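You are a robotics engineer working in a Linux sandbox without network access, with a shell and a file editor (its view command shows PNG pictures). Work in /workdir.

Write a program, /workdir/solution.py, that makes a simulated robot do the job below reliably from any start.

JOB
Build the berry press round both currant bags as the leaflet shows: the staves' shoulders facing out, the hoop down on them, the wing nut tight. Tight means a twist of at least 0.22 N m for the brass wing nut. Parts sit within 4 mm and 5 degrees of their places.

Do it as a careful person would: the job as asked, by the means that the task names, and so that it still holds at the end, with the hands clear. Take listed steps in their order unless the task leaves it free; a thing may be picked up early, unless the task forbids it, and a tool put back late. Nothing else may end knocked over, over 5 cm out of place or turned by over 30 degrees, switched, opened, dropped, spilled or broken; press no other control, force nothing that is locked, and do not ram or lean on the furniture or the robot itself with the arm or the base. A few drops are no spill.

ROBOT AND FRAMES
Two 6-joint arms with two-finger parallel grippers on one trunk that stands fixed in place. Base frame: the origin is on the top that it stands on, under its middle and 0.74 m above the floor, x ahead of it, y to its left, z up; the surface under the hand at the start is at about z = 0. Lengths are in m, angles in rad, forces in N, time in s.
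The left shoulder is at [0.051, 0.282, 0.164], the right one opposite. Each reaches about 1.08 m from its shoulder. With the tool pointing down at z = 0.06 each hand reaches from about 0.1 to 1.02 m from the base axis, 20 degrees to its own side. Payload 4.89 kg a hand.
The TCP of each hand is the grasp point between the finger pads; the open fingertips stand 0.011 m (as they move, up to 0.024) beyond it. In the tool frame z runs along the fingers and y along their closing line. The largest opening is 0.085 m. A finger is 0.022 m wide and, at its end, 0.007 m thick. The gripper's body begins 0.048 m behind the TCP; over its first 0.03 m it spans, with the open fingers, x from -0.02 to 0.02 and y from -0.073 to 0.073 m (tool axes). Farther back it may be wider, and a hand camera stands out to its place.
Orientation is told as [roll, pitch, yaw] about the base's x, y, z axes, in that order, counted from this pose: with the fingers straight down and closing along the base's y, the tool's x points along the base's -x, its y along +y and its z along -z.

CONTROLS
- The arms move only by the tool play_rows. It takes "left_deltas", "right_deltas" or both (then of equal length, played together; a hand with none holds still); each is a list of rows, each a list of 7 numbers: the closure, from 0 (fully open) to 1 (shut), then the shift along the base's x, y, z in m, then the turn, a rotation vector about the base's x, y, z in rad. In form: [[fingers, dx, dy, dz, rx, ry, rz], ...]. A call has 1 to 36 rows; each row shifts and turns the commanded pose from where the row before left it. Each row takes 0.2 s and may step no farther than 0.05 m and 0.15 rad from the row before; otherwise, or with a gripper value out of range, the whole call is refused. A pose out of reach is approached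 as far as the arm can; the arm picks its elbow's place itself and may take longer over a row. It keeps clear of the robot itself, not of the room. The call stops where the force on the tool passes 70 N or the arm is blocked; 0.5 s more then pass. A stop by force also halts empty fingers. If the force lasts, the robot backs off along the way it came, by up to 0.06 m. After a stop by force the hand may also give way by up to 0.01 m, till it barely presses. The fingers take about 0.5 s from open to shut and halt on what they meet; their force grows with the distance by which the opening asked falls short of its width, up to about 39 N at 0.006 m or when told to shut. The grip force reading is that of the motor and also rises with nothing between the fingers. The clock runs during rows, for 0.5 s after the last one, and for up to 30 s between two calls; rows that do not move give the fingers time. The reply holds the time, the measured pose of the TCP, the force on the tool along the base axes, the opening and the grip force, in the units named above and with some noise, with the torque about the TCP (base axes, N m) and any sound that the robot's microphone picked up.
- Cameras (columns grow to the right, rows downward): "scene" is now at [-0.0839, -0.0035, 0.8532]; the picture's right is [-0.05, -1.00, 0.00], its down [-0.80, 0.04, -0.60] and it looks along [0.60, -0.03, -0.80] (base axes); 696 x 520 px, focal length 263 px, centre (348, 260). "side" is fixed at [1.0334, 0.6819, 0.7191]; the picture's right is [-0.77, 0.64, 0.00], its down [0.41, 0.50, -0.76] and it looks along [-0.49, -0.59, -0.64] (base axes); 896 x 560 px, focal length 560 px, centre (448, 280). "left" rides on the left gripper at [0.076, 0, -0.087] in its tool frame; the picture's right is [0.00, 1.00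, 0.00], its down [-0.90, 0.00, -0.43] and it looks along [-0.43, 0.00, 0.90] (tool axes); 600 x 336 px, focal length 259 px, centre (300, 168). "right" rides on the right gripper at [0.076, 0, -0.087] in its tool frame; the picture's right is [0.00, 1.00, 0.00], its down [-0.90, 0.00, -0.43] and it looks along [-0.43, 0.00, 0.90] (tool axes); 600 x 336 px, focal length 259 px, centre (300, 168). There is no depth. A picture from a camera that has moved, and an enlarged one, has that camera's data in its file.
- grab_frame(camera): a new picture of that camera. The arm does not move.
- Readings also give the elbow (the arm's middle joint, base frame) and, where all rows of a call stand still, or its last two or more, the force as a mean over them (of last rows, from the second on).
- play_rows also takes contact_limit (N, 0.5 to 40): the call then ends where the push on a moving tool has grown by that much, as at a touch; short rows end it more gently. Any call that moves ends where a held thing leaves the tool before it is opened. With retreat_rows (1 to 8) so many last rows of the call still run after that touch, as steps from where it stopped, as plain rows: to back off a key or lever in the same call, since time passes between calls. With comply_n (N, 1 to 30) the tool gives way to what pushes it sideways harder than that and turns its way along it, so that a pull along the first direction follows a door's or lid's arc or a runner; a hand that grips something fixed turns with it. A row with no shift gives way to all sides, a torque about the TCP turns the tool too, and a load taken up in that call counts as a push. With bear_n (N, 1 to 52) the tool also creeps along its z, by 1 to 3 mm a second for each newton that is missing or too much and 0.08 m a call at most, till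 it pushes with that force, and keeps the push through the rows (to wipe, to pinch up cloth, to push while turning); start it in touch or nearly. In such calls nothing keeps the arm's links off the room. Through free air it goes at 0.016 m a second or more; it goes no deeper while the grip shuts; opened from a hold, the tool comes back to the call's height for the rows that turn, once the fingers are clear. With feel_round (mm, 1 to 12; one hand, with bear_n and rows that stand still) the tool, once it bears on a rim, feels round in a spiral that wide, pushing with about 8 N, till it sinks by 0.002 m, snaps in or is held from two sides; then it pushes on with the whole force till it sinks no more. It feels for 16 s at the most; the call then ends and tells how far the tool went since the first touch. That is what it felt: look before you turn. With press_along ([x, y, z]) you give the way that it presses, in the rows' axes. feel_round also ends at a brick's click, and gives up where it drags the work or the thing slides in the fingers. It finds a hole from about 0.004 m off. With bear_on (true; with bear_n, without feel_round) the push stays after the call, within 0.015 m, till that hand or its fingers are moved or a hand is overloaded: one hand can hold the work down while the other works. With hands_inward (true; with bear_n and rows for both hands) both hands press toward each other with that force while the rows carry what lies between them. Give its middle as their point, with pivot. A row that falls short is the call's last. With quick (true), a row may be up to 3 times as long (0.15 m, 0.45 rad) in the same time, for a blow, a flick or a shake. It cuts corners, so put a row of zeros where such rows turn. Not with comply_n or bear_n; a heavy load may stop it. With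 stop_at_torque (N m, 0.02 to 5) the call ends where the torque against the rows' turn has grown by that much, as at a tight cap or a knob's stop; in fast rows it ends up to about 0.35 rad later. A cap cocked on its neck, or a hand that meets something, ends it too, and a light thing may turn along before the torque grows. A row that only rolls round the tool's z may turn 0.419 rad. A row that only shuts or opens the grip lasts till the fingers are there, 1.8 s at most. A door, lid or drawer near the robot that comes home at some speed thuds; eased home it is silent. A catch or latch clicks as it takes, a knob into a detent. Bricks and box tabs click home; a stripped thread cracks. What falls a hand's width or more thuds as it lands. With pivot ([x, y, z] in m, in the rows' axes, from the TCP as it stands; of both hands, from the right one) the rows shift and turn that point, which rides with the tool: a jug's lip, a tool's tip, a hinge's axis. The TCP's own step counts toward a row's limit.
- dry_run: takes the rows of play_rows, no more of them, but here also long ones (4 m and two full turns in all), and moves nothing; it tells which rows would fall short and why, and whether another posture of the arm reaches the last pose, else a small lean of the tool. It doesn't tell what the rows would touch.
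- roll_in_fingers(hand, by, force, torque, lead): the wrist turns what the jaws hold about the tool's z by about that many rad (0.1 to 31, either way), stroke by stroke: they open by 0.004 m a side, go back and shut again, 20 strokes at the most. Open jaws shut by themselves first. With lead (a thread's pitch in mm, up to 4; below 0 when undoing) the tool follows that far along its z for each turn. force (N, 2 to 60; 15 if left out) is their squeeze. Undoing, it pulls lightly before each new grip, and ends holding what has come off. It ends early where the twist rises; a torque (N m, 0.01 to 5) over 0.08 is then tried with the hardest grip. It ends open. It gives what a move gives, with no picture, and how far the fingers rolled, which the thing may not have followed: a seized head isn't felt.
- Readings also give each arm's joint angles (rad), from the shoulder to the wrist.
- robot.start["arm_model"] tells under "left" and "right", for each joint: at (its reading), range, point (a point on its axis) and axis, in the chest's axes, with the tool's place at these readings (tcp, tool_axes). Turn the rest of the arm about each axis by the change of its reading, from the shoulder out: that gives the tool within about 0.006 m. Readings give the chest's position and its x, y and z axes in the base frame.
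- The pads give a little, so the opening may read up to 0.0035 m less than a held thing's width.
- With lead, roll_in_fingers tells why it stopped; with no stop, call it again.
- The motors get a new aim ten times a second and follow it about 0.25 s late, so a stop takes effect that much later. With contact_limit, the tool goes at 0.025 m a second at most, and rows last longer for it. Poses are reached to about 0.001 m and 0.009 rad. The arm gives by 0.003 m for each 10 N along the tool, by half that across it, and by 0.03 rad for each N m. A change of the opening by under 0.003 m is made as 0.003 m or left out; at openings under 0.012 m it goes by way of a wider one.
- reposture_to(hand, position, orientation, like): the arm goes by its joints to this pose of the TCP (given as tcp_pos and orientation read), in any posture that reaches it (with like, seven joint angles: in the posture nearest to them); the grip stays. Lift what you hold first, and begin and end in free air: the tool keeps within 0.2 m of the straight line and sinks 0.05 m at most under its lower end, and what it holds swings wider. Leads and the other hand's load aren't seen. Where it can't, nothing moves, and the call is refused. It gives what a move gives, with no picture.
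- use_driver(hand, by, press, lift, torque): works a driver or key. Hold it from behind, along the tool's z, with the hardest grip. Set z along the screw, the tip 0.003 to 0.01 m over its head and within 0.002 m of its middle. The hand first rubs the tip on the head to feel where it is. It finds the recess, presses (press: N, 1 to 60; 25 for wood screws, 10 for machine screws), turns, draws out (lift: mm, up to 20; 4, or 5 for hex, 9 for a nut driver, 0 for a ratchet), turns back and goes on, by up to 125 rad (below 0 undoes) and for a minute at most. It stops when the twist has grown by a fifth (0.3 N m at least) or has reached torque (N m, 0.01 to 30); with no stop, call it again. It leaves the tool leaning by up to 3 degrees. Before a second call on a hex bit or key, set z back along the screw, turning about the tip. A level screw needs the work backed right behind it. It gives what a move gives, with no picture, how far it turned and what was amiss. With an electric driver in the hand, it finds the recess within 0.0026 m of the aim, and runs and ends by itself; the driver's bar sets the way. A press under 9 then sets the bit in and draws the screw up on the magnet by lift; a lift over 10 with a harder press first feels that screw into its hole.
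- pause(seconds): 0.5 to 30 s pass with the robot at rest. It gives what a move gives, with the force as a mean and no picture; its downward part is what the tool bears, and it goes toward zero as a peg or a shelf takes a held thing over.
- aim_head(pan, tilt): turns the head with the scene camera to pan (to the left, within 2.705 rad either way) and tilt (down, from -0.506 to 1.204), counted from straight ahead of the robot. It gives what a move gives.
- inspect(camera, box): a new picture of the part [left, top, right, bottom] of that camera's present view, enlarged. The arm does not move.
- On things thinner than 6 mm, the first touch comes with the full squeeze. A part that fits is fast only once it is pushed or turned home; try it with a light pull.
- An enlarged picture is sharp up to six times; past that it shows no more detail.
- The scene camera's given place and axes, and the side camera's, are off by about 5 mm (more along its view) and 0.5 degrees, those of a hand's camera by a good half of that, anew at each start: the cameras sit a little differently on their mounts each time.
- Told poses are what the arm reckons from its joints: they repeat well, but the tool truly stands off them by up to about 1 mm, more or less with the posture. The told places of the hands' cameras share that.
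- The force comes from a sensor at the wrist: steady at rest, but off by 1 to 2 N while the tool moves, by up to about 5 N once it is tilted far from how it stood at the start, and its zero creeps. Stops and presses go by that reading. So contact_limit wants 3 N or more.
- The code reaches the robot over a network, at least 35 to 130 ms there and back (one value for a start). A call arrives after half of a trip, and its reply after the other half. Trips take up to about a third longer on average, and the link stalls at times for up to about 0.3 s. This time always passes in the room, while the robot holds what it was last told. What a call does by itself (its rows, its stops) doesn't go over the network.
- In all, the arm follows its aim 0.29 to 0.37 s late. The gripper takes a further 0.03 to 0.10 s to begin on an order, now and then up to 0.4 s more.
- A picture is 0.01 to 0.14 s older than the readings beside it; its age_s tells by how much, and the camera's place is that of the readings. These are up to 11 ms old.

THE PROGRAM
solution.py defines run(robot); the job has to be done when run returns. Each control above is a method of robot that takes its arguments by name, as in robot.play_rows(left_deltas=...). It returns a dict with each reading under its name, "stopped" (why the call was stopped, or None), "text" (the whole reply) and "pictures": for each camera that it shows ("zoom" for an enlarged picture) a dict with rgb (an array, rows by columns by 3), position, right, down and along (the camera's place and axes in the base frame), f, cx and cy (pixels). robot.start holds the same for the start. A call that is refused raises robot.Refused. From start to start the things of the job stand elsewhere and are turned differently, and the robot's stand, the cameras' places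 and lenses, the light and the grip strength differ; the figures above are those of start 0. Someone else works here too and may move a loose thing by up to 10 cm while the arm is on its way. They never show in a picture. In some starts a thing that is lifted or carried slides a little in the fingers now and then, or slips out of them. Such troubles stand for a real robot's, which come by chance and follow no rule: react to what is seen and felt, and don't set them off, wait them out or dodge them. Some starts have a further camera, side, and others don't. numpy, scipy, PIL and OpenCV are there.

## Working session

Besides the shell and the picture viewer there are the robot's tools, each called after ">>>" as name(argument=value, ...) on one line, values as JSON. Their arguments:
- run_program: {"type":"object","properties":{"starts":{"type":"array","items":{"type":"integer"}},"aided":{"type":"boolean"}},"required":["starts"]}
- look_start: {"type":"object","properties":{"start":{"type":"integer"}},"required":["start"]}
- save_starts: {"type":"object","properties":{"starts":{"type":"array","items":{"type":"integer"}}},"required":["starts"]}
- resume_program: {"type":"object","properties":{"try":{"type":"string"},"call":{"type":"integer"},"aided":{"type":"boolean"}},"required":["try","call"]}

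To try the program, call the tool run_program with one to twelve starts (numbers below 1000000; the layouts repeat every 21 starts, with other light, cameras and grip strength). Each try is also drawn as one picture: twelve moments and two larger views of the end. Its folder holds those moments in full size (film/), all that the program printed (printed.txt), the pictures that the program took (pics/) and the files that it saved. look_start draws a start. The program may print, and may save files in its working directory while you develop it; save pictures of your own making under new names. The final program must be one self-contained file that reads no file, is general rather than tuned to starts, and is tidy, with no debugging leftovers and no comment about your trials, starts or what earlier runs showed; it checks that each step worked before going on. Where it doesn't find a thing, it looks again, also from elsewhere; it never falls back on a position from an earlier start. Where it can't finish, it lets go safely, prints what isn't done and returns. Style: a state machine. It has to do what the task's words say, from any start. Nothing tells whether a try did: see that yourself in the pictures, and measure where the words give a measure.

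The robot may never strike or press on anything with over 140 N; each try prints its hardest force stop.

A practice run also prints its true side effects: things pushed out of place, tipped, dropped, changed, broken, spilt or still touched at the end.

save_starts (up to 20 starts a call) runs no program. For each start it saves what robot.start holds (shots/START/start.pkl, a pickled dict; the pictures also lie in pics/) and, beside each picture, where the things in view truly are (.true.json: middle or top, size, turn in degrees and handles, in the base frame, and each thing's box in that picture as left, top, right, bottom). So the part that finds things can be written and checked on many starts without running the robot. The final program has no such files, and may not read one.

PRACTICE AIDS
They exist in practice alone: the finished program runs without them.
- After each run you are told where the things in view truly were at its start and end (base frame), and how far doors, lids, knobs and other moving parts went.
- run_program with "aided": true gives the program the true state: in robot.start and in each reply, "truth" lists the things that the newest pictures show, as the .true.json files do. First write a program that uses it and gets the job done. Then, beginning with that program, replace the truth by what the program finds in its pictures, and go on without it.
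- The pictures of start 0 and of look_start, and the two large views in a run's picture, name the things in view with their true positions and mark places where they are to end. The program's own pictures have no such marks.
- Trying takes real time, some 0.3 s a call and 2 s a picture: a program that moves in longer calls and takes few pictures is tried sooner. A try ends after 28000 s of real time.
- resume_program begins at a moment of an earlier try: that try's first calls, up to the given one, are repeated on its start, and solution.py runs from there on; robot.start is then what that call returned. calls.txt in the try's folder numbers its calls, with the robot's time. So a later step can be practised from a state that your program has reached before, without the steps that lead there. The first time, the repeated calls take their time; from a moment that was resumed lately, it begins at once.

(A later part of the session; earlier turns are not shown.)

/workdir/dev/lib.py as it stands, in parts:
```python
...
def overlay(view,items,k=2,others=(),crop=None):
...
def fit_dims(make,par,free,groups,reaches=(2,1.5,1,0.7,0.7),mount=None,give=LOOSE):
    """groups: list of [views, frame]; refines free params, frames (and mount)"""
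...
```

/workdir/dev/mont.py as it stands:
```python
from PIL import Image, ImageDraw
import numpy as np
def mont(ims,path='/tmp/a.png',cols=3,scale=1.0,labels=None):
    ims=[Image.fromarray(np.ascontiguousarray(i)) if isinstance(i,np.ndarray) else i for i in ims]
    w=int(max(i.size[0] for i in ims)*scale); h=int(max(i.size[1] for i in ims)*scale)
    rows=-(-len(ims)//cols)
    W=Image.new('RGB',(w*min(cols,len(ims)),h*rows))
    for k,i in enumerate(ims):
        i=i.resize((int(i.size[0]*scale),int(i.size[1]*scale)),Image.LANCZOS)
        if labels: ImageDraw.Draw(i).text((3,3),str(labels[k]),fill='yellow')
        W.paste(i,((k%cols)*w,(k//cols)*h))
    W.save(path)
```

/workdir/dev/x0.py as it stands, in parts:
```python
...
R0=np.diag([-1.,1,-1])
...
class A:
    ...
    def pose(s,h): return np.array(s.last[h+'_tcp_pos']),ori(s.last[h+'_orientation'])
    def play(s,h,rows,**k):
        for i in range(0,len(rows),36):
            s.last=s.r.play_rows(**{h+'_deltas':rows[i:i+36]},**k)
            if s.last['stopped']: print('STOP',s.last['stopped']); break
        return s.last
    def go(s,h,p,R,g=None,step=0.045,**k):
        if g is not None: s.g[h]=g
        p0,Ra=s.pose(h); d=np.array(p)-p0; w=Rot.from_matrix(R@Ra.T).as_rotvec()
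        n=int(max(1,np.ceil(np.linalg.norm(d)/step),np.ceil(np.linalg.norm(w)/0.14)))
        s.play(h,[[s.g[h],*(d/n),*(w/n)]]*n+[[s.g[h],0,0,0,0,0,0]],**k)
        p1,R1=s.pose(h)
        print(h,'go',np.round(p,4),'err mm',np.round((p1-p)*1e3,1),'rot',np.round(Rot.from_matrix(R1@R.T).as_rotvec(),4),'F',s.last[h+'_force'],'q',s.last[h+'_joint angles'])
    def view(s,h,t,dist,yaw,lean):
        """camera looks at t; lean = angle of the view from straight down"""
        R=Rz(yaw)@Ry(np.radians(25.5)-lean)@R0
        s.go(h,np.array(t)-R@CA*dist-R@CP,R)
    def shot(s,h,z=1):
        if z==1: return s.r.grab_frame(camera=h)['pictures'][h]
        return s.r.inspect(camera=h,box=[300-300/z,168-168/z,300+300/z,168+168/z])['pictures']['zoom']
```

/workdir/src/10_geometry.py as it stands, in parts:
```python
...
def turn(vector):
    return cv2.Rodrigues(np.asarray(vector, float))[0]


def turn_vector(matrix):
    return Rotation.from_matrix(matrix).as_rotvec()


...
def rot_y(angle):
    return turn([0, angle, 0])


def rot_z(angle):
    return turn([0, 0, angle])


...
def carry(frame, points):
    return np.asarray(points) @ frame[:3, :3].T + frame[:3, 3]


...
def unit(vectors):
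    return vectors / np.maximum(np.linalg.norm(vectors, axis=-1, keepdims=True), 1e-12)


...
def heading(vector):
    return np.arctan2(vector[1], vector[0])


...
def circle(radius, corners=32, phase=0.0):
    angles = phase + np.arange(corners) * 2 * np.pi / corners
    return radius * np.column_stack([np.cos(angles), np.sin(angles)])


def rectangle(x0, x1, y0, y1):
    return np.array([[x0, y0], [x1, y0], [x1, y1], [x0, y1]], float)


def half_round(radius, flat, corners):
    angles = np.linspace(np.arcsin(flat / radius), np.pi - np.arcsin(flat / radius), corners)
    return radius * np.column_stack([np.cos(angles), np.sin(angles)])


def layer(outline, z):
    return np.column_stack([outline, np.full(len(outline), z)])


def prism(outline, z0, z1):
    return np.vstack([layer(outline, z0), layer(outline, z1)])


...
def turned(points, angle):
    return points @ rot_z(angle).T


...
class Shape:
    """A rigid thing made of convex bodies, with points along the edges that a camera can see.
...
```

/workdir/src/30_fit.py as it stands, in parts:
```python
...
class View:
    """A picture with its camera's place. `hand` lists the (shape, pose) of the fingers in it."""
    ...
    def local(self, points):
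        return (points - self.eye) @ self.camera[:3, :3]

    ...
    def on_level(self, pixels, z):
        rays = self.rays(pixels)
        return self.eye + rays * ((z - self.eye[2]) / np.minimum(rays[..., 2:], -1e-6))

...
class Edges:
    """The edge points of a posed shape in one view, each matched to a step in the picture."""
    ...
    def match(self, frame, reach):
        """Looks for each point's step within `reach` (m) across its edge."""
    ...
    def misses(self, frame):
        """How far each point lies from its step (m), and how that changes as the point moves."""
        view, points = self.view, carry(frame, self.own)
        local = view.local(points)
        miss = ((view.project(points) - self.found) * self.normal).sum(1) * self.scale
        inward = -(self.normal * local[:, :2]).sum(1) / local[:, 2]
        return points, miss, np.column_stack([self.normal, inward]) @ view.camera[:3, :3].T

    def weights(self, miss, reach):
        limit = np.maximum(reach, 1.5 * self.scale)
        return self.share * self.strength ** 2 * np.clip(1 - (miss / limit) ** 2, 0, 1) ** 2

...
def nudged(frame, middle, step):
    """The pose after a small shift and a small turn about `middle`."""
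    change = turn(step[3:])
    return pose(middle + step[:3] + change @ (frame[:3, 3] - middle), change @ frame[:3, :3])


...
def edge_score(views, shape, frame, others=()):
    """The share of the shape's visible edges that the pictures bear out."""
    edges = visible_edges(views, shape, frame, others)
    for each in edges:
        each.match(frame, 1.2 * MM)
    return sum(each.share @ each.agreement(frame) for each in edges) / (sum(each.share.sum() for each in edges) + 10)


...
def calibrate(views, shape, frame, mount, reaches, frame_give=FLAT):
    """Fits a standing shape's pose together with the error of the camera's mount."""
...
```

View /tmp/a.png

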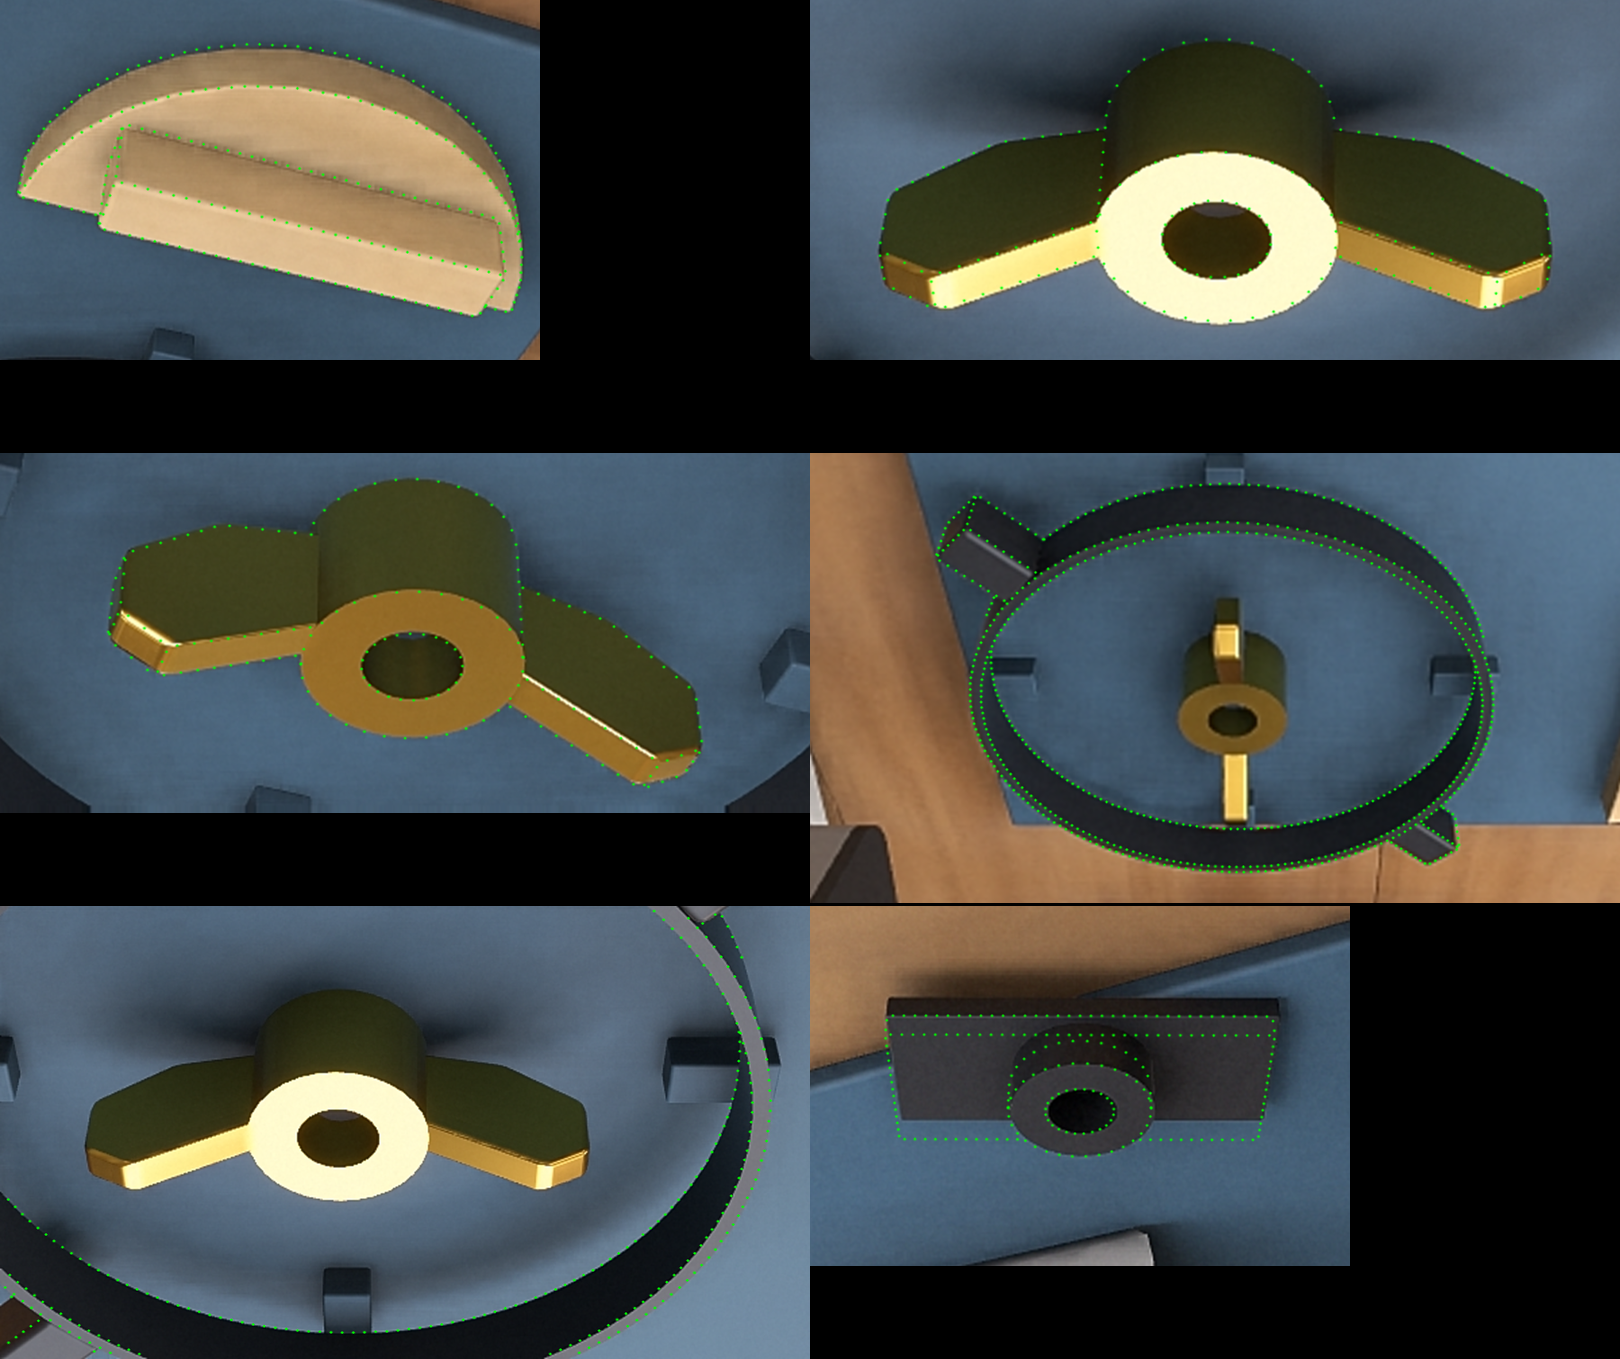

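```bash
cd /workdir && cat dev/x0.py > solution.py; cat >> solution.py <<'E'
import pickle
def run(robot):
    a=A(robot); S={}; t0=time.time()
    def sh(n,h,z):
        p=dict(a.shot(h,z)); p['tcp'],p['R']=a.pose(h); S[n]=p
    a.go('left',[0.45,0.55,0.42],R0)
    B=[0.499,0.034,0.06]
    for i,(yaw,lean,d) in enumerate([(0,0,.36),(0,30,.40),(1.57,0,.36),(1.57,50,.42),(2.8,45,.40),(1.4,20,.4),(-1.2,15,.38)]):
        a.view('right',B,d,yaw,np.radians(lean)); sh(f'base{i}','right',1.7)
        if i in(0,3):
            S[f'sock{i}']=robot.inspect(camera='right',box=[200,140,300,196] if i==0 else [250,90,350,146])['pictures']['zoom']
    a.view('right',B,.4,0,0)
    for n,t,z in (('flat',[0.529,-0.455,0.009],2.6),('edge',[0.329,-0.142,0.015],2.6),('up',[0.617,-0.147,0.056],2.2),('bag',[0.574,-0.346,0.043],2.2),('plate',[0.615,-0.262,0.015],3)):
        for i,(yaw,lean,d) in enumerate([(0,0,.28),(0.2,30,.28),(1.57,40,.29),(2.8,45,.29),(-1.3,35,.29)]):
            if n=='edge' and i==1: continue
            if i==4: a.view('right',t,.33,0.7,0.2)
            a.view('right',t,d,yaw,np.radians(lean)); sh(f'{n}{i}','right',z)
    pickle.dump(S,open('S.pkl','wb')); print('real',time.time()-t0)
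    a.go('right',[0.5,-0.2,0.25],R0)
    def pr(t):
        print(t,a.last['clock'],a.last['right_tcp_pos'],a.last['right_orientation'],a.last['right_joint angles'])
    pr('go')
    for k in range(3): a.play('right',[[0,0,0,0,0,0,0]]); pr('zero')
    for k in range(8): a.play('right',[[0,0.0002,0,0,0,0,0]]); pr('x.2')
    for k in range(6): a.play('right',[[0,0,0.0003,0,0,0,0]]); pr('y.3')
    for k in range(6): a.play('right',[[0,0,0,0,0.002,0,0]]); pr('rx2')
    for k in range(4): a.play('right',[[0,0,0,-0.005,0,0,0]]); pr('z5')
    for k in range(3): a.play('right',[[0,0,0,-0.001,0,0,0]]*10); pr('z10')
E
```

```text
(no output)
```

>>> run_program(starts=[2])

```text
start 2: the program ran to its end; ended at 146 s after 102 calls; force stops 0; side effects: none; picture: runs/006_start2/film.png
truly, at the start (base frame, m): red press base middle [0.509, 0.033, 0.099], turned 85.0 degrees; oak press stave middle [0.32, -0.366, 0.009], turned -7.0 degrees; oak press stave middle [0.528, -0.277, 0.056], turned -179.0 degrees; oak press stave middle [0.403, -0.251, 0.056], turned -180.0 degrees; oak press stave middle [0.329, -0.142, 0.015], turned 96.0 degrees; oak press stave middle [0.403, -0.139, 0.056], turned -180.0 degrees; oak press stave middle [0.529, -0.455, 0.009], turned 98.0 degrees; oak press stave middle [0.617, -0.147, 0.056], turned -19.0 degrees; oak press stave middle [0.346, -0.231, 0.048], turned -94.0 degrees; oak press stave middle [0.468, -0.195, 0.056], turned 0.0 degrees; oak press stave middle [0.468, -0.139, 0.056], turned 0.0 degrees; muslin currant bag middle [0.547, -0.181, 0.043], turned 90.0 degrees; half-round press board middle [0.623, 0.506, 0.019], turned 41.0 degrees; dark press block middle [0.43, 0.51, 0.018], turned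 50.0 degrees; muslin currant bag middle [0.574, -0.346, 0.043], turned 9.0 degrees; half-round press board middle [0.662, 0.226, 0.02], turned -164.0 degrees
truly, at the end (base frame, m): red press base middle [0.509, 0.033, 0.099], turned 85.0 degrees; oak press stave middle [0.32, -0.366, 0.009], turned -7.0 degrees; oak press stave middle [0.528, -0.277, 0.056], turned -179.0 degrees; oak press stave middle [0.403, -0.251, 0.056], turned -180.0 degrees; oak press stave middle [0.329, -0.144, 0.015], turned 98.0 degrees; oak press stave middle [0.403, -0.139, 0.056], turned -180.0 degrees; oak press stave middle [0.529, -0.455, 0.009], turned 98.0 degrees; oak press stave middle [0.617, -0.147, 0.056], turned -19.0 degrees; oak press stave middle [0.346, -0.231, 0.048], turned -94.0 degrees; oak press stave middle [0.468, -0.195, 0.056], turned 0.0 degrees; oak press stave middle [0.468, -0.139, 0.056], turned 0.0 degrees; muslin currant bag middle [0.547, -0.181, 0.043], turned 90.0 degrees; half-round press board middle [0.623, 0.506, 0.019], turned 41.0 degrees; dark press block middle [0.43, 0.51, 0.018], turned 50.0 degrees; muslin currant bag middle [0.574, -0.346, 0.043], turned 9.0 degrees; half-round press board middle [0.662, 0.226, 0.02], turned -164.0 degrees
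1.834, 1.824, 1.571, 0.192]
x.2 123.2 [0.5015, -0.2003, 0.2496] [0.002, -0.001, -0.005] [0.187, -0.012, 0.0, 1.834, 1.824, 1.571, 0.192]
x.2 124.0 [0.5016, -0.2003, 0.2496] [0.002, -0.001, -0.005] [0.187, -0.012, 0.0, 1.834, 1.824, 1.571, 0.192]
x.2 124.8 [0.5016, -0.2003, 0.2496] [0.002, -0.001, -0.005] [0.187, -0.012, 0.0, 1.834, 1.824, 1.571, 0.192]
x.2 125.6 [0.5016, -0.2003, 0.2496] [0.002, -0.001, -0.005] [0.187, -0.012, 0.0, 1.834, 1.824, 1.571, 0.192]
y.3 126.5 [0.5016, -0.2003, 0.2496] [0.002, -0.001, -0.005] [0.187, -0.012, 0.0, 1.834, 1.824, 1.571, 0.192]
y.3 127.3 [0.5016, -0.2003, 0.2496] [0.002, -0.001, -0.005] [0.187, -0.012, 0.0, 1.834, 1.824, 1.571, 0.192]
y.3 128.1 [0.5027, -0.1992, 0.2498] [0.0, -0.001, -0.005] [0.188, -0.009, 0.0, 1.831, 1.824, 1.571, 0.194]
y.3 128.9 [0.5026, -0.1993, 0.2498] [0.002, -0.001, -0.005] [0.188, -0.009, 0.0, 1.831, 1.824, 1.571, 0.194]
y.3 129.7 [0.5026, -0.1993, 0.2498] [0.002, -0.001, -0.005] [0.188, -0.009, 0.0, 1.831, 1.824, 1.571, 0.194]
y.3 130.5 [0.5026, -0.1993, 0.2498] [0.002, -0.001, -0.005] [0.188, -0.009, 0.0, 1.831, 1.824, 1.571, 0.194]
rx2 131.3 [0.5026, -0.1993, 0.2498] [0.002, -0.001, -0.005] [0.188, -0.009, 0.0, 1.831, 1.824, 1.571, 0.194]
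rx2 132.1 [0.5026, -0.1993, 0.2498] [0.002, -0.001, -0.005] [0.188, -0.009, 0.0, 1.831, 1.824, 1.571, 0.194]
rx2 132.9 [0.5026, -0.1992, 0.2498] [0.002, -0.001, -0.005] [0.188, -0.009, 0.0, 1.831, 1.824, 1.571, 0.194]
rx2 133.7 [0.5025, -0.1985, 0.2495] [0.01, -0.002, -0.005] [0.185, -0.01, 0.0, 1.833, 1.826, 1.562, 0.19]
rx2 134.5 [0.5025, -0.1984, 0.2495] [0.01, -0.002, -0.005] [0.185, -0.01, 0.0, 1.833, 1.826, 1.562, 0.19]
rx2 135.3 [0.5025, -0.1984, 0.2495] [0.01, -0.002, -0.005] [0.185, -0.01, 0.0, 1.833, 1.826, 1.562, 0.19]
z5 136.2 [0.5025, -0.1981, 0.245] [0.01, -0.002, -0.005] [0.185, -0.007, 0.0, 1.843, 1.838, 1.562, 0.19]
z5 137.0 [0.5016, -0.1982, 0.2393] [0.01, -0.002, -0.005] [0.187, -0.005, 0.0, 1.855, 1.852, 1.562, 0.192]
z5 137.8 [0.5018, -0.1981, 0.2352] [0.01, -0.002, -0.005] [0.187, -0.003, 0.0, 1.864, 1.864, 1.562, 0.192]
z5 138.6 [0.5016, -0.1983, 0.2294] [0.009, 0.0, -0.005] [0.187, 0.002, 0.0, 1.874, 1.878, 1.562, 0.192]
z10 141.2 [0.5023, -0.1982, 0.2202] [0.01, -0.002, -0.005] [0.185, 0.009, 0.0, 1.892, 1.904, 1.562, 0.19]
z10 143.8 [0.5021, -0.1983, 0.2096] [0.01, -0.002, -0.005] [0.185, 0.017, 0.0, 1.911, 1.932, 1.562, 0.19]
z10 146.4 [0.502, -0.1981, 0.1997] [0.01, -0.002, -0.005] [0.187, 0.026, 0.0, 1.929, 1.96, 1.562, 0.19]
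```

```bash
cd /workdir && cp runs/006_start2/S.pkl dev/S6.pkl && grep -A14 '^real' runs/006_start2/printed.txt; grep -c STOP runs/006_start2/printed.txt; python3 - <<'E'
exec(open('/workdir/dev/lib.py').read())
S=pickle.load(open('/workdir/dev/S6.pkl','rb'))
ks=['flat0','flat1','flat2','flat3','edge0','edge2','edge3','edge4','up2','up3','sock0','sock3']
mont([S[k]['rgb'] for k in ks],'/tmp/a.png',3,labels=ks)
E
```

```text
real 70.71319913864136
right go [ 0.5  -0.2   0.25] err mm [ 0.5 -0.3 -0.2] rot [ 0.002 -0.001 -0.003] F [0.8, 0.0, 0.2] q [0.187, -0.016, 0.0, 1.836, 1.824, 1.569, 0.19]
go 116.7 [0.5005, -0.2003, 0.2498] [0.002, -0.001, -0.003] [0.187, -0.016, 0.0, 1.836, 1.824, 1.569, 0.19]
zero 117.5 [0.5006, -0.2003, 0.2497] [0.002, -0.001, -0.005] [0.187, -0.016, 0.0, 1.836, 1.824, 1.571, 0.192]
zero 118.4 [0.5006, -0.2003, 0.2498] [0.002, -0.001, -0.005] [0.187, -0.016, 0.0, 1.836, 1.824, 1.571, 0.192]
zero 119.2 [0.5006, -0.2003, 0.2497] [0.002, -0.001, -0.005] [0.187, -0.016, 0.0, 1.836, 1.824, 1.571, 0.192]
x.2 120.0 [0.5006, -0.2003, 0.2498] [0.002, -0.001, -0.005] [0.187, -0.016, 0.0, 1.836, 1.824, 1.571, 0.192]
x.2 120.8 [0.5006, -0.2003, 0.2498] [0.002, -0.001, -0.005] [0.187, -0.016, 0.0, 1.836, 1.824, 1.571, 0.192]
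x.2 121.6 [0.5006, -0.2003, 0.2498] [0.002, -0.001, -0.005] [0.187, -0.016, 0.0, 1.836, 1.824, 1.571, 0.192]
x.2 122.4 [0.5016, -0.2003, 0.2496] [0.002, -0.001, -0.005] [0.187, -0.012, 0.0, 1.834, 1.824, 1.571, 0.192]
x.2 123.2 [0.5015, -0.2003, 0.2496] [0.002, -0.001, -0.005] [0.187, -0.012, 0.0, 1.834, 1.824, 1.571, 0.192]
x.2 124.0 [0.5016, -0.2003, 0.2496] [0.002, -0.001, -0.005] [0.187, -0.012, 0.0, 1.834, 1.824, 1.571, 0.192]
x.2 124.8 [0.5016, -0.2003, 0.2496] [0.002, -0.001, -0.005] [0.187, -0.012, 0.0, 1.834, 1.824, 1.571, 0.192]
x.2 125.6 [0.5016, -0.2003, 0.2496] [0.002, -0.001, -0.005] [0.187, -0.012, 0.0, 1.834, 1.824, 1.571, 0.192]
y.3 126.5 [0.5016, -0.2003, 0.2496] [0.002, -0.001, -0.005] [0.187, -0.012, 0.0, 1.834, 1.824, 1.571, 0.192]
0
```

View /tmp/a.png

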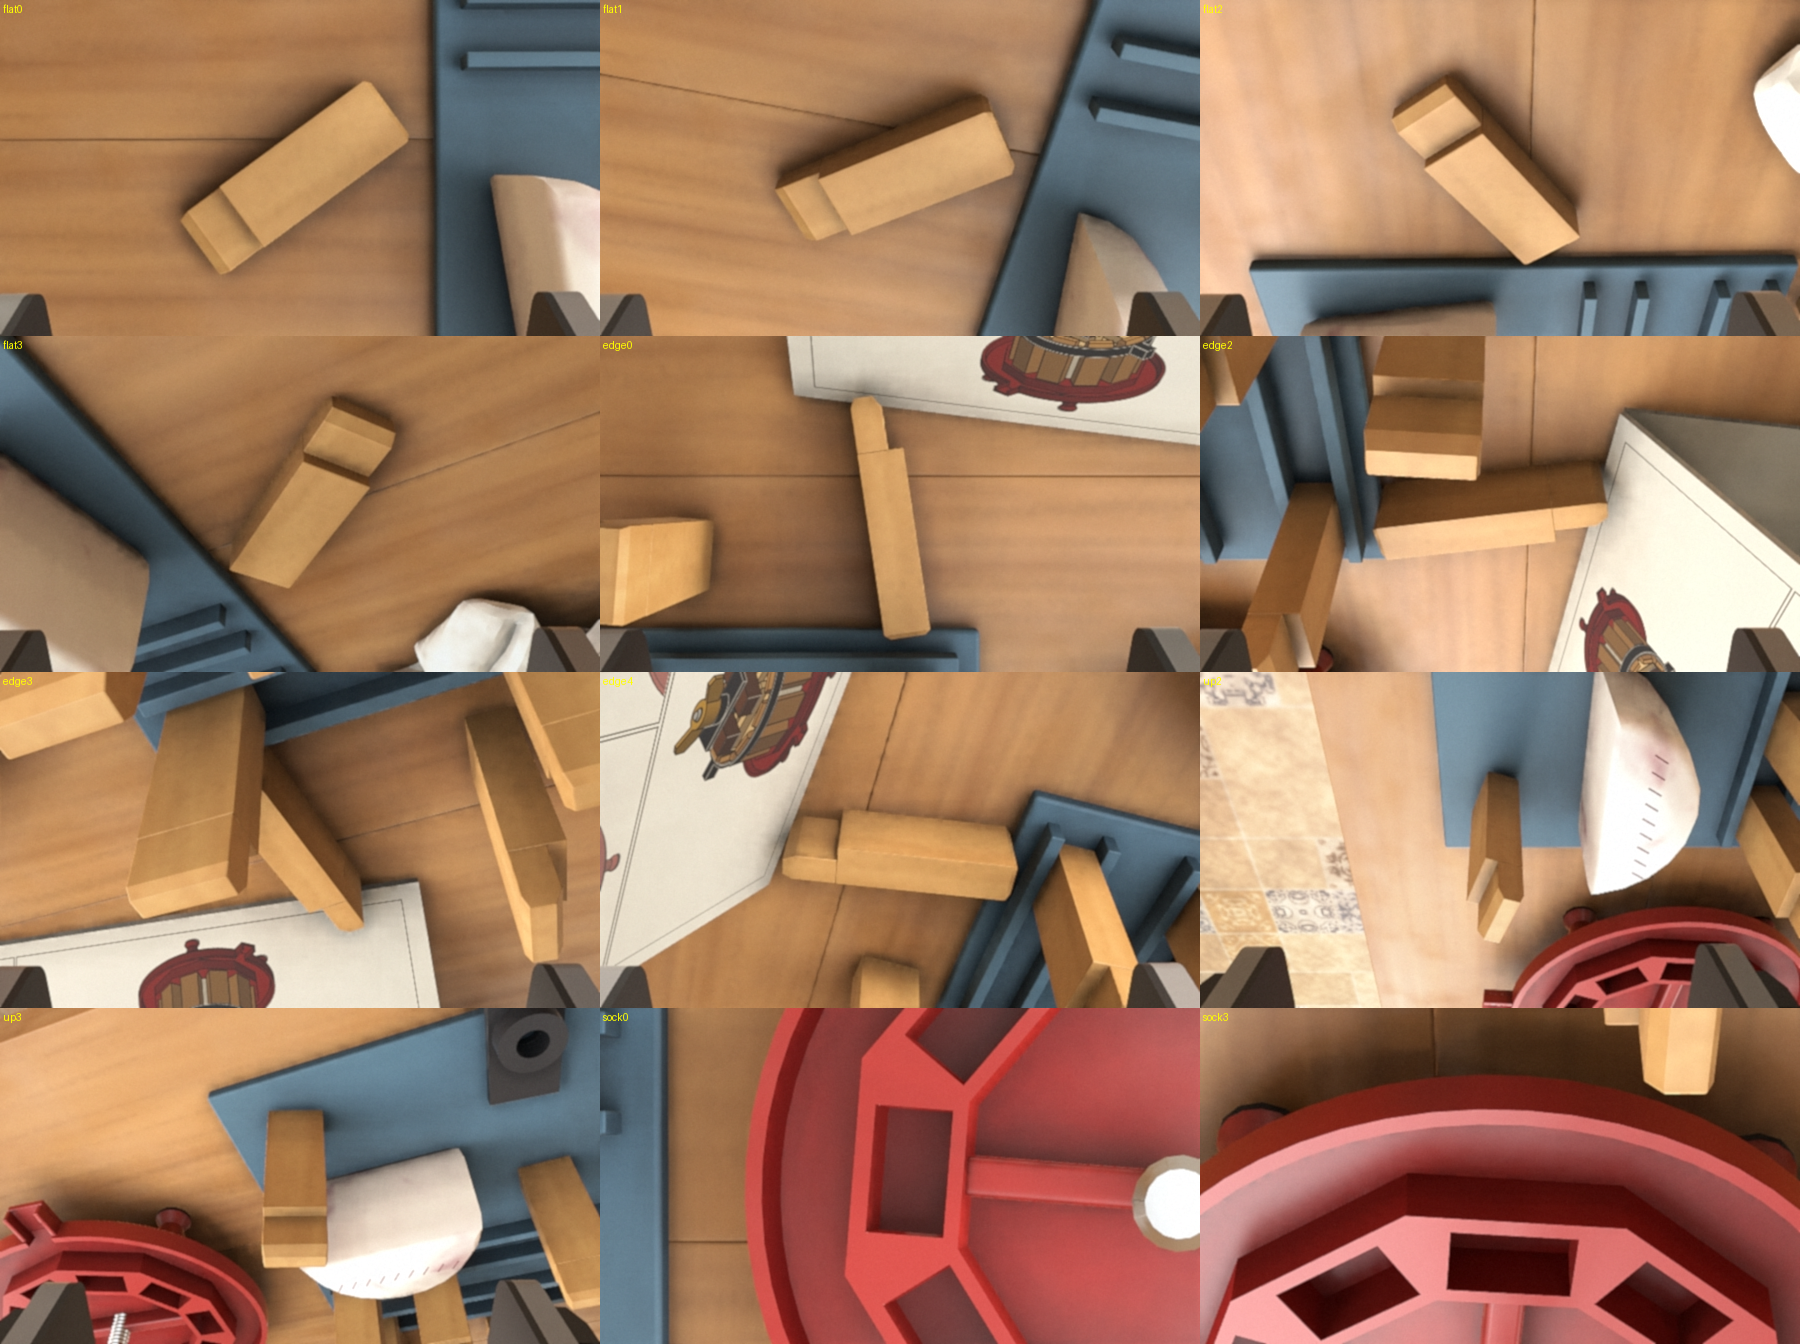

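```bash
cd /workdir && python3 - <<'E'
exec(open('/workdir/dev/lib.py').read())
S=pickle.load(open('/workdir/dev/S6.pkl','rb'))
G=FLAT*[1,1,.01,.01,.01,1]
def make(p):
    dec=lambda a: circle(a/np.cos(18*DEG),10,18*DEG)
    rims=[layer(circle(p['ro'],64),p['zr']),layer(circle(p['ri'],64),p['zr']),layer(dec(p['do']),p['zt']),layer(dec(p['di']),p['zt'])]
    rims+=[turned(layer(rectangle(p['s0'],p['s1'],-p['sw'],p['sw']),p['zt']),k*36*DEG) for k in range(10)]
    sp=np.vstack([prism(circle(p['rs'],16),40,p['zs']-2),layer(circle(p['rs2'],16),p['zs'])])
    return dict(bodies=[sp],rims=rims)
par={'ro': 108, 'ri': 104, 'zr': 40, 'do': 80.4, 'di': 53.9, 'zt': 46, 's0': 57.7, 's1': 76.2, 'sw': 15.2, 'rs': 7, 'rs2': 5, 'zs': 197.0}
V=[View(S[k]) for k in S if k[:4] in('base','sock')]
F,m=calibrate(V,Shape(**make(par)),pose([0.499,0.034,0],rot_z(85*DEG)),np.eye(4),(5,4,3,2,1,1))
print(F[:3,3],m[:3,3],turn_vector(m[:3,:3])/DEG)
g=[[V,F]]
par,m=fit_dims(make,par,[k for k in par if k not in('zs',)],g,reaches=(1.5,1,0.8),mount=m,give=G)
print(F[:3,3],m[:3,3],turn_vector(m[:3,:3])/DEG)
pickle.dump((g[0][1],m),open('/workdir/dev/cal2.pkl','wb'))
ims=[]
def make(p):
    t,w=p['t'],p['w']
    body=np.vstack([layer(rectangle(-t+p['c'],t-p['c'],-w+p['c'],w-p['c']),0),box(-t,t,-w,w,p['ch'],p['sh'])])
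    tong=np.vstack([box(-t,p['tx'],-w,w,p['sh'],p['z1']),layer(rectangle(p['a0'],p['a1'],-p['aw'],p['aw']),p['h'])])
    return dict(bodies=[body,tong])
par=dict(t=9,w=15,c=1.5,ch=3,sh=76,tx=3,z1=90,a0=-7,a1=0,aw=14,h=96)
def lying(v,foot,tip,z,Rroll):
    a=v.on_level(foot,z); b=v.on_level(tip,z); d=unit(b-a); c=(a+b)/2; c[2]=z/2
    R=rot_z(heading(d))@rot_y(np.pi/2)@rot_z(Rroll)
    return pose(c-R[:,2]*0.048,R)
V1=[View(S[f'flat{i}'],m) for i in range(5)]; V2=[View(S[f'edge{i}'],m) for i in (0,4)]; V3=[View(S[f'up{i}'],m) for i in range(5)]
sh=Shape(**make(par))
g=[[V1,lying(V1[0],[388,110],[200,248],.018,np.pi)],[V2,lying(V2[0],[306,300],[266,61],.03,np.pi/2)],[V3,pose([0.617,-0.147,0.008],rot_z(-19*DEG))]]
for x in g:
    x[1]=fit(x[0],sh,x[1]); print(edge_score(x[0],sh,x[1]),carry(x[1],sh.middle),x[1][:3,:3].round(3).tolist())
par,_=fit_dims(make,par,list(par),g,reaches=(2,1.5,1,1,.8))
sh=Shape(**make(par))
ims+=[overlay(V1[0],[(sh,g[0][1])],k=2.5,crop=(600,500)),overlay(V2[0],[(sh,g[1][1])],k=2,crop=(600,500)),overlay(V3[3],[(sh,g[2][1])],k=3,crop=(600,500))]
def make(p): return dict(bodies=[box(-p['l'],p['l'],-p['w'],p['w'],0,p['t']),prism(circle(p['r'],32),p['t'],p['h'])],rims=[layer(circle(p['ri'],24),p['h'])])
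par=dict(l=43,w=18,t=6,r=16,h=18,ri=7.8)
V=[View(S[f'plate{i}'],m) for i in range(5)]
sh=Shape(**make(par)); best=None
for dx in np.arange(-.02,.021,.005):
  for dy in np.arange(-.02,.021,.005):
    f=fit(V[:2],sh,pose([0.615+dx,-0.262+dy,0.008],rot_z(0)),reaches=(6,4,2),give=FLAT); s=edge_score(V[:2],sh,f)
    if best is None or s>best[0]: best=(s,f)
g=[[V,best[1]]]; print(best[0])
par,_=fit_dims(make,par,list(par),g,reaches=(3,2,1.5,1,1),give=G); print(g[0][1][:3,3])
ims.append(overlay(V[3],[(Shape(**make(par)),g[0][1])],crop=(600,400)))
def make(p):
    return dict(bodies=[np.vstack([layer(half_round(p['R0'],p['f0'],13),0),prism(half_round(p['R'],p['fl'],13),p['z0'],p['z1']),layer(half_round(p['R2'],p['f2'],13),p['h'])])])
par=dict(R0=47,f0=8.5,R=51.5,fl=7.5,z0=6,z1=62,R2=46,f2=8.5,h=70)
V=[View(S[f'bag{i}'],m) for i in range(5)]
sh=Shape(**make(par))
R=rot_z(9*DEG); f=pose(np.array([0.574,-0.346,0.008])-R[:,1]*0.0295,R)
R=rot_z(189*DEG); f2=pose(np.array([0.574,-0.346,0.008])-R[:,1]*0.0295,R)
print(edge_score(V,sh,fit(V,sh,f,give=FLAT)),edge_score(V,sh,fit(V,sh,f2,give=FLAT)))
g=[[V,fit(V,sh,f,give=FLAT)]]
par,_=fit_dims(make,par,[k for k in par if k!='fl'],g,reaches=(3,2,1.5,1,1),give=G); print(carry(g[0][1],sh.middle))
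ims+=[overlay(V[i],[(Shape(**make(par)),g[0][1])],crop=(600,500)) for i in (2,4)]
mont(ims,cols=3)
E
```

```text
[0.4995 0.0336 0.    ] [ 0.0046 -0.0022 -0.0063] [-0.0251 -0.5281 -0.5292]
rms 0.285 {'ro': 107.71, 'ri': 103.17, 'zr': 40.26, 'do': 80.18, 'di': 53.2, 'zt': 47.11, 's0': 57.22, 's1': 75.4, 'sw': 14.97, 'rs': 7.27, 'rs2': 5.29, 'zs': 197.0}
[0.4995 0.0336 0.    ] [ 0.0046 -0.0025 -0.0045] [-0.1066 -0.5465 -0.8707]
0.52242629323654 [ 0.5295 -0.4556  0.0121] [[0.006, -0.799, 0.601], [-0.002, -0.601, -0.799], [1.0, 0.003, -0.005]]
0.5419823856362843 [ 0.3312 -0.1445  0.0178] [[0.163, 0.007, -0.987], [-0.987, 0.016, -0.163], [0.015, 1.0, 0.009]]
0.5944060661534505 [ 0.6179 -0.1475  0.059 ] [[0.948, 0.317, -0.011], [-0.317, 0.949, 0.003], [0.012, 0.001, 1.0]]
rms 0.253 {'t': 9.26, 'w': 15.13, 'c': 2.75, 'ch': 1.27, 'sh': 74.54, 'tx': 3.01, 'z1': 92.22, 'a0': -7.5, 'a1': 0.24, 'aw': 14.2, 'h': 96.98}
0.6243539209455352
rms 0.284 {'l': 43.4, 'w': 18.17, 't': 8.45, 'r': 16.2, 'h': 20.94, 'ri': 7.51}
[ 0.6376 -0.2732  0.008 ]
0.34915684948512027 0.16571812411453343
rms 0.288 {'R0': 46.65, 'f0': 11.85, 'R': 51.91, 'fl': 7.5, 'z0': 9.9, 'z1': 63.4, 'R2': 49.67, 'f2': 8.55, 'h': 71.56}
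[ 0.5745 -0.3468  0.043 ]
```

View /tmp/a.png

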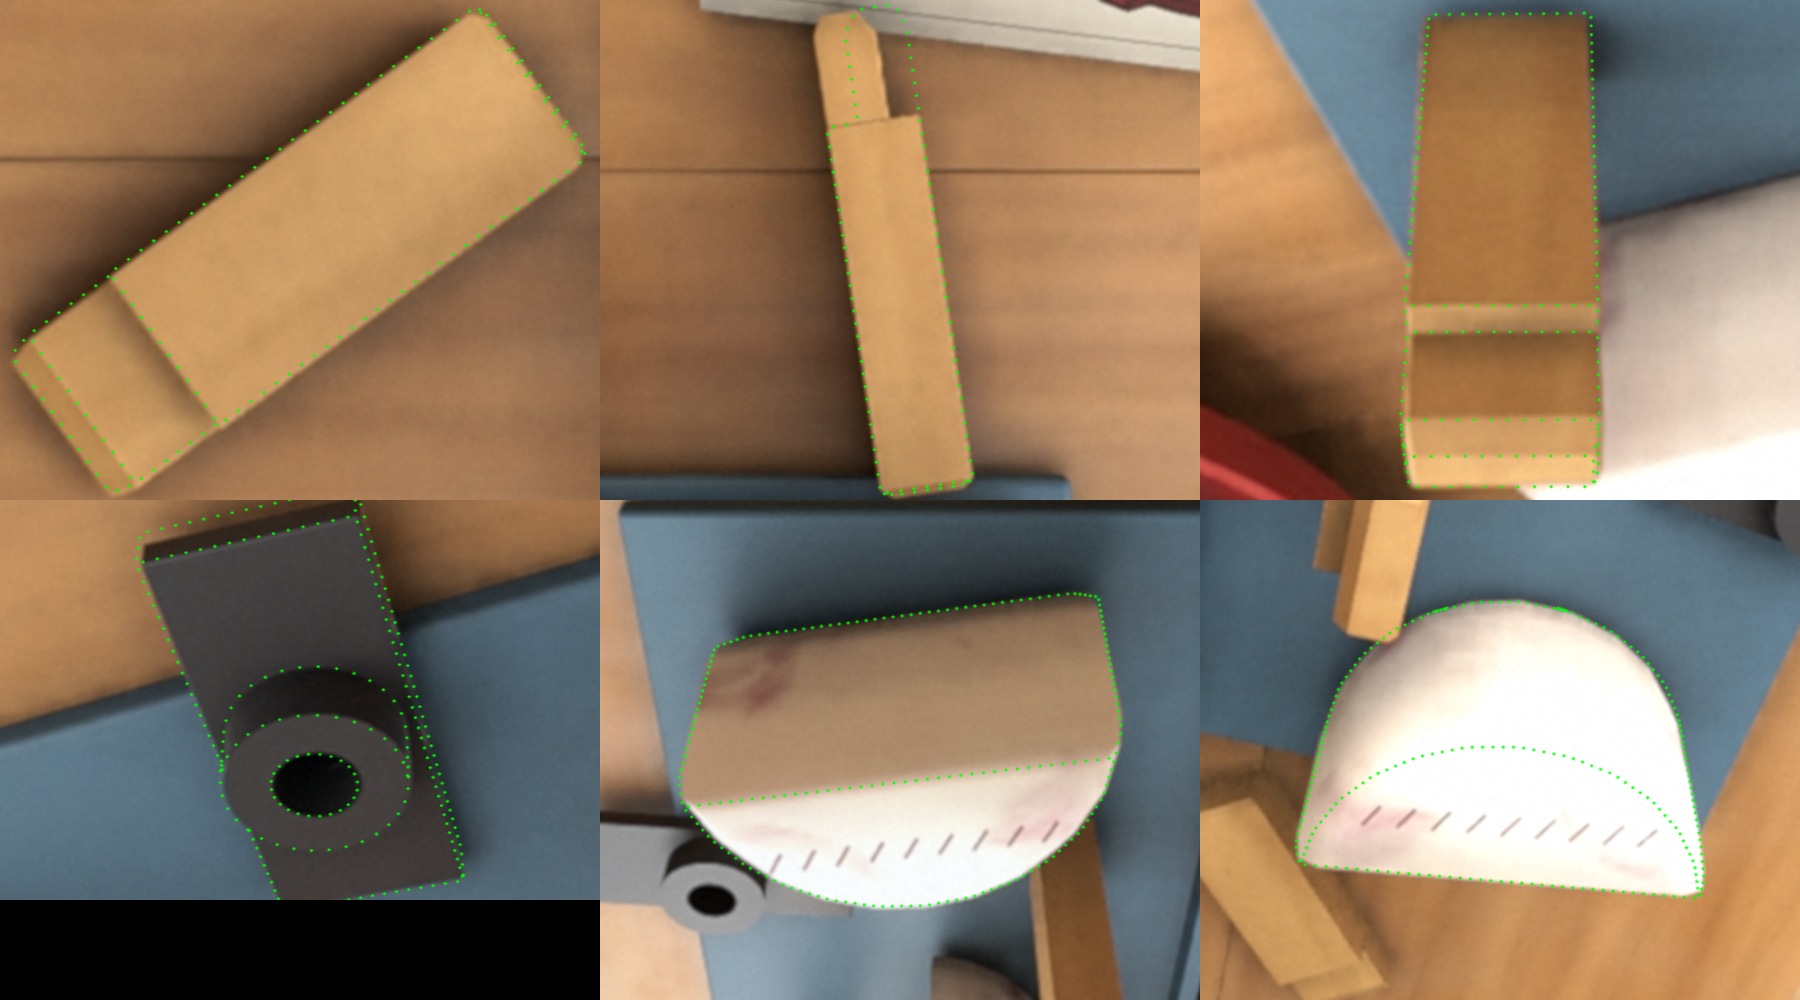

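```bash
cd /workdir && cat > dev/caltest.py <<'E'
exec(open('/workdir/dev/lib.py').read())
from scipy.optimize import least_squares
def make(p):
    dec=lambda a: circle(a/np.cos(18*DEG),10,18*DEG)
    rims=[layer(circle(p['ro'],64),p['zr']),layer(circle(p['ri'],64),p['zr']),layer(dec(p['do']),p['zt']),layer(dec(p['di']),p['zt'])]
    rims+=[turned(layer(rectangle(p['s0'],p['s1'],-p['sw'],p['sw']),p['zt']),k*36*DEG) for k in range(10)]
    sp=np.vstack([prism(circle(p['rs'],16),40,p['zs']-2),layer(circle(p['rs2'],16),p['zs'])])
    return dict(bodies=[sp],rims=rims)
par0={'ro': 108, 'ri': 104, 'zr': 40, 'do': 80.4, 'di': 53.9, 'zt': 46, 's0': 57.7, 's1': 76.2, 'sw': 15.2, 'rs': 7, 'rs2': 5, 'zs': 197.0}
for Sn,cn in (('S4','cal0'),('S6','cal2')):
    S=pickle.load(open(f'/workdir/dev/{Sn}.pkl','rb')); F,m=pickle.load(open(f'/workdir/dev/{cn}.pkl','rb'))
    V=[View(S[k],m) for k in S if k[:4] in('base','sock')]
    sh=Shape(**make(par0))
    print(Sn,[round(v.f,1) for v in V])
    E=[]
    for v in V:
        f=fit([v],sh,F,reaches=(2,1.5,1,1,.7)); e=Edges(v,sh,f); e.match(f,.8*MM); e.w=np.sqrt(e.weights(e.misses(f)[1],1*MM)); E.append(e)
        print('  ',((carry(f,[0,0,.046])-carry(F,[0,0,.046]))/MM).round(2),(turn_vector(f[:3,:3]@F[:3,:3].T)/DEG).round(2),round(edge_score([v],sh,f),2),np.sqrt(np.mean((e.misses(f)[1]*e.w)**2))/MM)
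    for use in ([],['f'],['k'],['f','k'],['f','k','c']):
      for free in ([],['ro','ri','zr','do','di','zt','s0','s1','sw']):
        def res(x):
            p=dict(par0); p.update({k:par0[k]+x[13+i] for i,k in enumerate(free)})
            d=make(p); Vv=np.vstack([*d['bodies'],*d['rims']])*MM
            P=Vv[sh.ends[:,0]]+sh.share*(Vv[sh.ends[:,1]]-Vv[sh.ends[:,0]])
            f=nudged(F,F[:3,3],np.array([x[0]*MM,x[1]*MM,0,0,0,x[2]*.01])); mm=m@pose(x[3:6]*MM,turn(x[6:9]*.01)); out=[]
            for e in E:
                v=e.view; v.camera=v.told@mm; l=v.local(carry(f,P[e.index])); n=l[:,:2]/l[:,2:]
                if 'k' in use: n=n*(1+x[10]*.01*(n**2).sum(1,keepdims=True))
                if 'f' in use: n=n*(1+x[9]*.01)
                if 'c' in use: n=n+x[11:13]*.01
                out.append(((v.centre+v.f*n-e.found)*e.normal).sum(1)*e.scale*e.w/MM)
            return np.concatenate(out+[x*0.01])
        r=least_squares(res,np.zeros(13+len(free))); x=r.x; mm=m@pose(x[3:6]*MM,turn(x[6:9]*.01))
        print(use,'rms %.3f'%np.sqrt(np.mean(r.fun**2)),(mm[:3,3]/MM).round(1),(turn_vector(mm[:3,:3])/DEG).round(2),'f,k,c %',x[9:13].round(2),[round(float(par0[k]+x[13+i]),1) for i,k in enumerate(free)])
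E
python3 dev/caltest.py
```

```text
S4 [414.9, 414.9, 414.9, 1037.3, 414.9, 414.9, 414.9, 414.9, 414.9]
   [-0.1   0.11 -0.01] [0.03 0.05 0.  ] 0.97 0.12634772294198326
   [-0.47 -0.4  -0.03] [ 0.11  0.1  -0.01] 0.89 0.166086891157541
   [ 0.15  0.06 -0.14] [ 0.   -0.02  0.01] 0.96 0.1315679419563702
   [0.12 0.18 0.09] [ 0.02 -0.05 -0.  ] 0.96 0.06758470674370581
   [ 0.   -0.71 -0.39] [-0.14  0.07 -0.07] 0.87 0.20441131803440096
   [ 0.   -0.4  -0.02] [-0.04 -0.05 -0.04] 0.94 0.144048158610418
   [-0.11  0.02 -0.18] [ 0.07 -0.06 -0.02] 0.97 0.12790120106553732
   [ 0.41 -0.11  0.01] [ 0.07 -0.07  0.02] 0.93 0.16683815391077697
   [-0.01  0.11  0.24] [ 0.1  -0.05  0.  ] 0.94 0.16824249842234315
[] rms 0.222 [-0.4  0.8 -1. ] [ 0.17 -0.08  0.06] f,k,c % [0. 0. 0. 0.] []
[] rms 0.189 [-0.4  0.3 -1.1] [ 0.09 -0.07  0.05] f,k,c % [ 0. -0.  0.  0.] [108.0, 103.8, 40.5, 80.4, 53.9, 46.5, 57.8, 76.1, 15.1]
['f'] rms 0.220 [-0.4  0.5 -3.6] [ 0.13 -0.08  0.07] f,k,c % [0.67 0.   0.   0.  ] []
['f'] rms 0.189 [-0.4  0.3 -2.7] [ 0.08 -0.07  0.05] f,k,c % [ 0.61  0.    0.   -0.  ] [107.8, 103.6, 40.4, 80.3, 53.8, 46.4, 57.7, 76.0, 15.1]
['k'] rms 0.220 [-0.4  0.7 -0.5] [ 0.16 -0.07  0.06] f,k,c % [ 0.   -2.04  0.    0.  ] []
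['k'] rms 0.188 [-0.5  0.2 -0.3] [ 0.07 -0.07  0.04] f,k,c % [ 0.   -2.55  0.    0.  ] [108.0, 103.8, 40.5, 80.4, 53.8, 46.5, 57.7, 76.0, 15.1]
['f', 'k'] rms 0.218 [-0.4  0.4 -3. ] [ 0.12 -0.08  0.07] f,k,c % [ 0.64 -1.99  0.    0.  ] []
['f', 'k'] rms 0.188 [-0.5  0.2 -1.7] [ 0.07 -0.07  0.05] f,k,c % [ 0.49 -2.12 -0.    0.  ] [107.8, 103.6, 40.4, 80.3, 53.8, 46.5, 57.6, 75.9, 15.1]
['f', 'k', 'c'] rms 0.217 [-0.3  0.4 -2.9] [-0.05  0.04  0.05] f,k,c % [ 0.63 -2.07  0.22  0.3 ] []
['f', 'k', 'c'] rms 0.187 [-0.4  0.1 -1.5] [0.21 0.04 0.04] f,k,c % [ 0.38 -2.8   0.21 -0.27] [107.9, 103.7, 40.5, 80.3, 53.8, 46.5, 57.6, 76.0, 15.1]
S6 [440.8, 1555.9, 440.8, 440.8, 440.8, 1555.9, 440.8, 440.8, 440.8]
   [ 0.2  -0.   -2.34] [ 0.41  0.55 -0.1 ] 0.53 0.2901814073569422
   [ 1.42 -1.32 -9.47] [-0.25 -0.29 -0.2 ] 0.61 0.18839812681130588
   [ 0.92 -0.71 -1.55] [ 0.95 -0.74 -0.35] 0.56 0.29223718486439104
   [ 0.12  0.2  -1.73] [-1.02  0.67 -0.23] 0.53 0.28976819537197257
   [ 0.68  0.59 -0.02] [ 0.15 -0.03 -1.  ] 0.54 0.28388898690483994
   [ 1.59 -3.13  5.5 ] [ 0.08 -1.31 -1.01] 0.92 0.12382212644161325
   [-0.86  0.57  0.12] [ 0.24  0.16 -0.97] 0.56 0.2838713794137824
   [ 0.62  0.61 -1.01] [-0.05  1.17  0.02] 0.56 0.31350923183383766
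   [ 0.26 -0.83 -2.3 ] [ 0.41 -0.93  0.39] 0.52 0.2962063154253662
[] rms 0.461 [ 7.4 -1.7 -6.4] [ 0.04 -0.92 -0.65] f,k,c % [0. 0. 0. 0.] []
[] rms 0.436 [ 7.7 -2.1 -7.1] [-0.05 -0.95 -0.64] f,k,c % [-0. -0.  0.  0.] [108.3, 104.0, 40.4, 80.7, 53.8, 47.0, 57.7, 76.1, 15.2]
['f'] rms 0.461 [ 7.4 -1.9 -8.2] [ 0.02 -0.92 -0.65] f,k,c % [0.45 0.   0.   0.  ] []
['f'] rms 0.436 [ 7.7 -2.1 -8.4] [-0.05 -0.95 -0.64] f,k,c % [ 0.47 -0.    0.   -0.  ] [108.1, 103.8, 40.3, 80.5, 53.7, 47.0, 57.7, 76.0, 15.2]
['k'] rms 0.461 [ 7.4 -1.8 -6.1] [ 0.02 -0.91 -0.66] f,k,c % [ 0.  -1.4  0.   0. ] []
['k'] rms 0.419 [ 7.1 -4.3  2.5] [-0.38 -0.89 -0.75] f,k,c % [ -0.   -31.84  -0.    -0.  ] [108.2, 103.7, 40.6, 79.8, 52.8, 47.3, 56.8, 75.1, 15.0]
['f', 'k'] rms 0.461 [ 7.4 -2.  -7.7] [ 0.01 -0.92 -0.65] f,k,c % [ 0.41 -1.28  0.    0.  ] []
['f', 'k'] rms 0.418 [ 7.1 -4.4  7.9] [-0.39 -0.9  -0.74] f,k,c % [ -1.84 -32.49  -0.     0.  ] [108.8, 104.3, 40.8, 80.2, 53.0, 47.3, 57.1, 75.5, 15.1]
['f', 'k', 'c'] rms 0.416 [ 6.2 -2.5 -4.5] [-2.28 -2.07 -0.76] f,k,c % [-0.45 -3.92 -2.41  3.97] []
['f', 'k', 'c'] rms 0.386 [ 5.6 -4.4 10.1] [ -7.64 -10.18  -0.48] f,k,c % [ -2.96 -25.63 -16.25  12.31] [108.2, 103.6, 40.7, 79.8, 52.9, 47.0, 56.9, 75.2, 14.8]
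```

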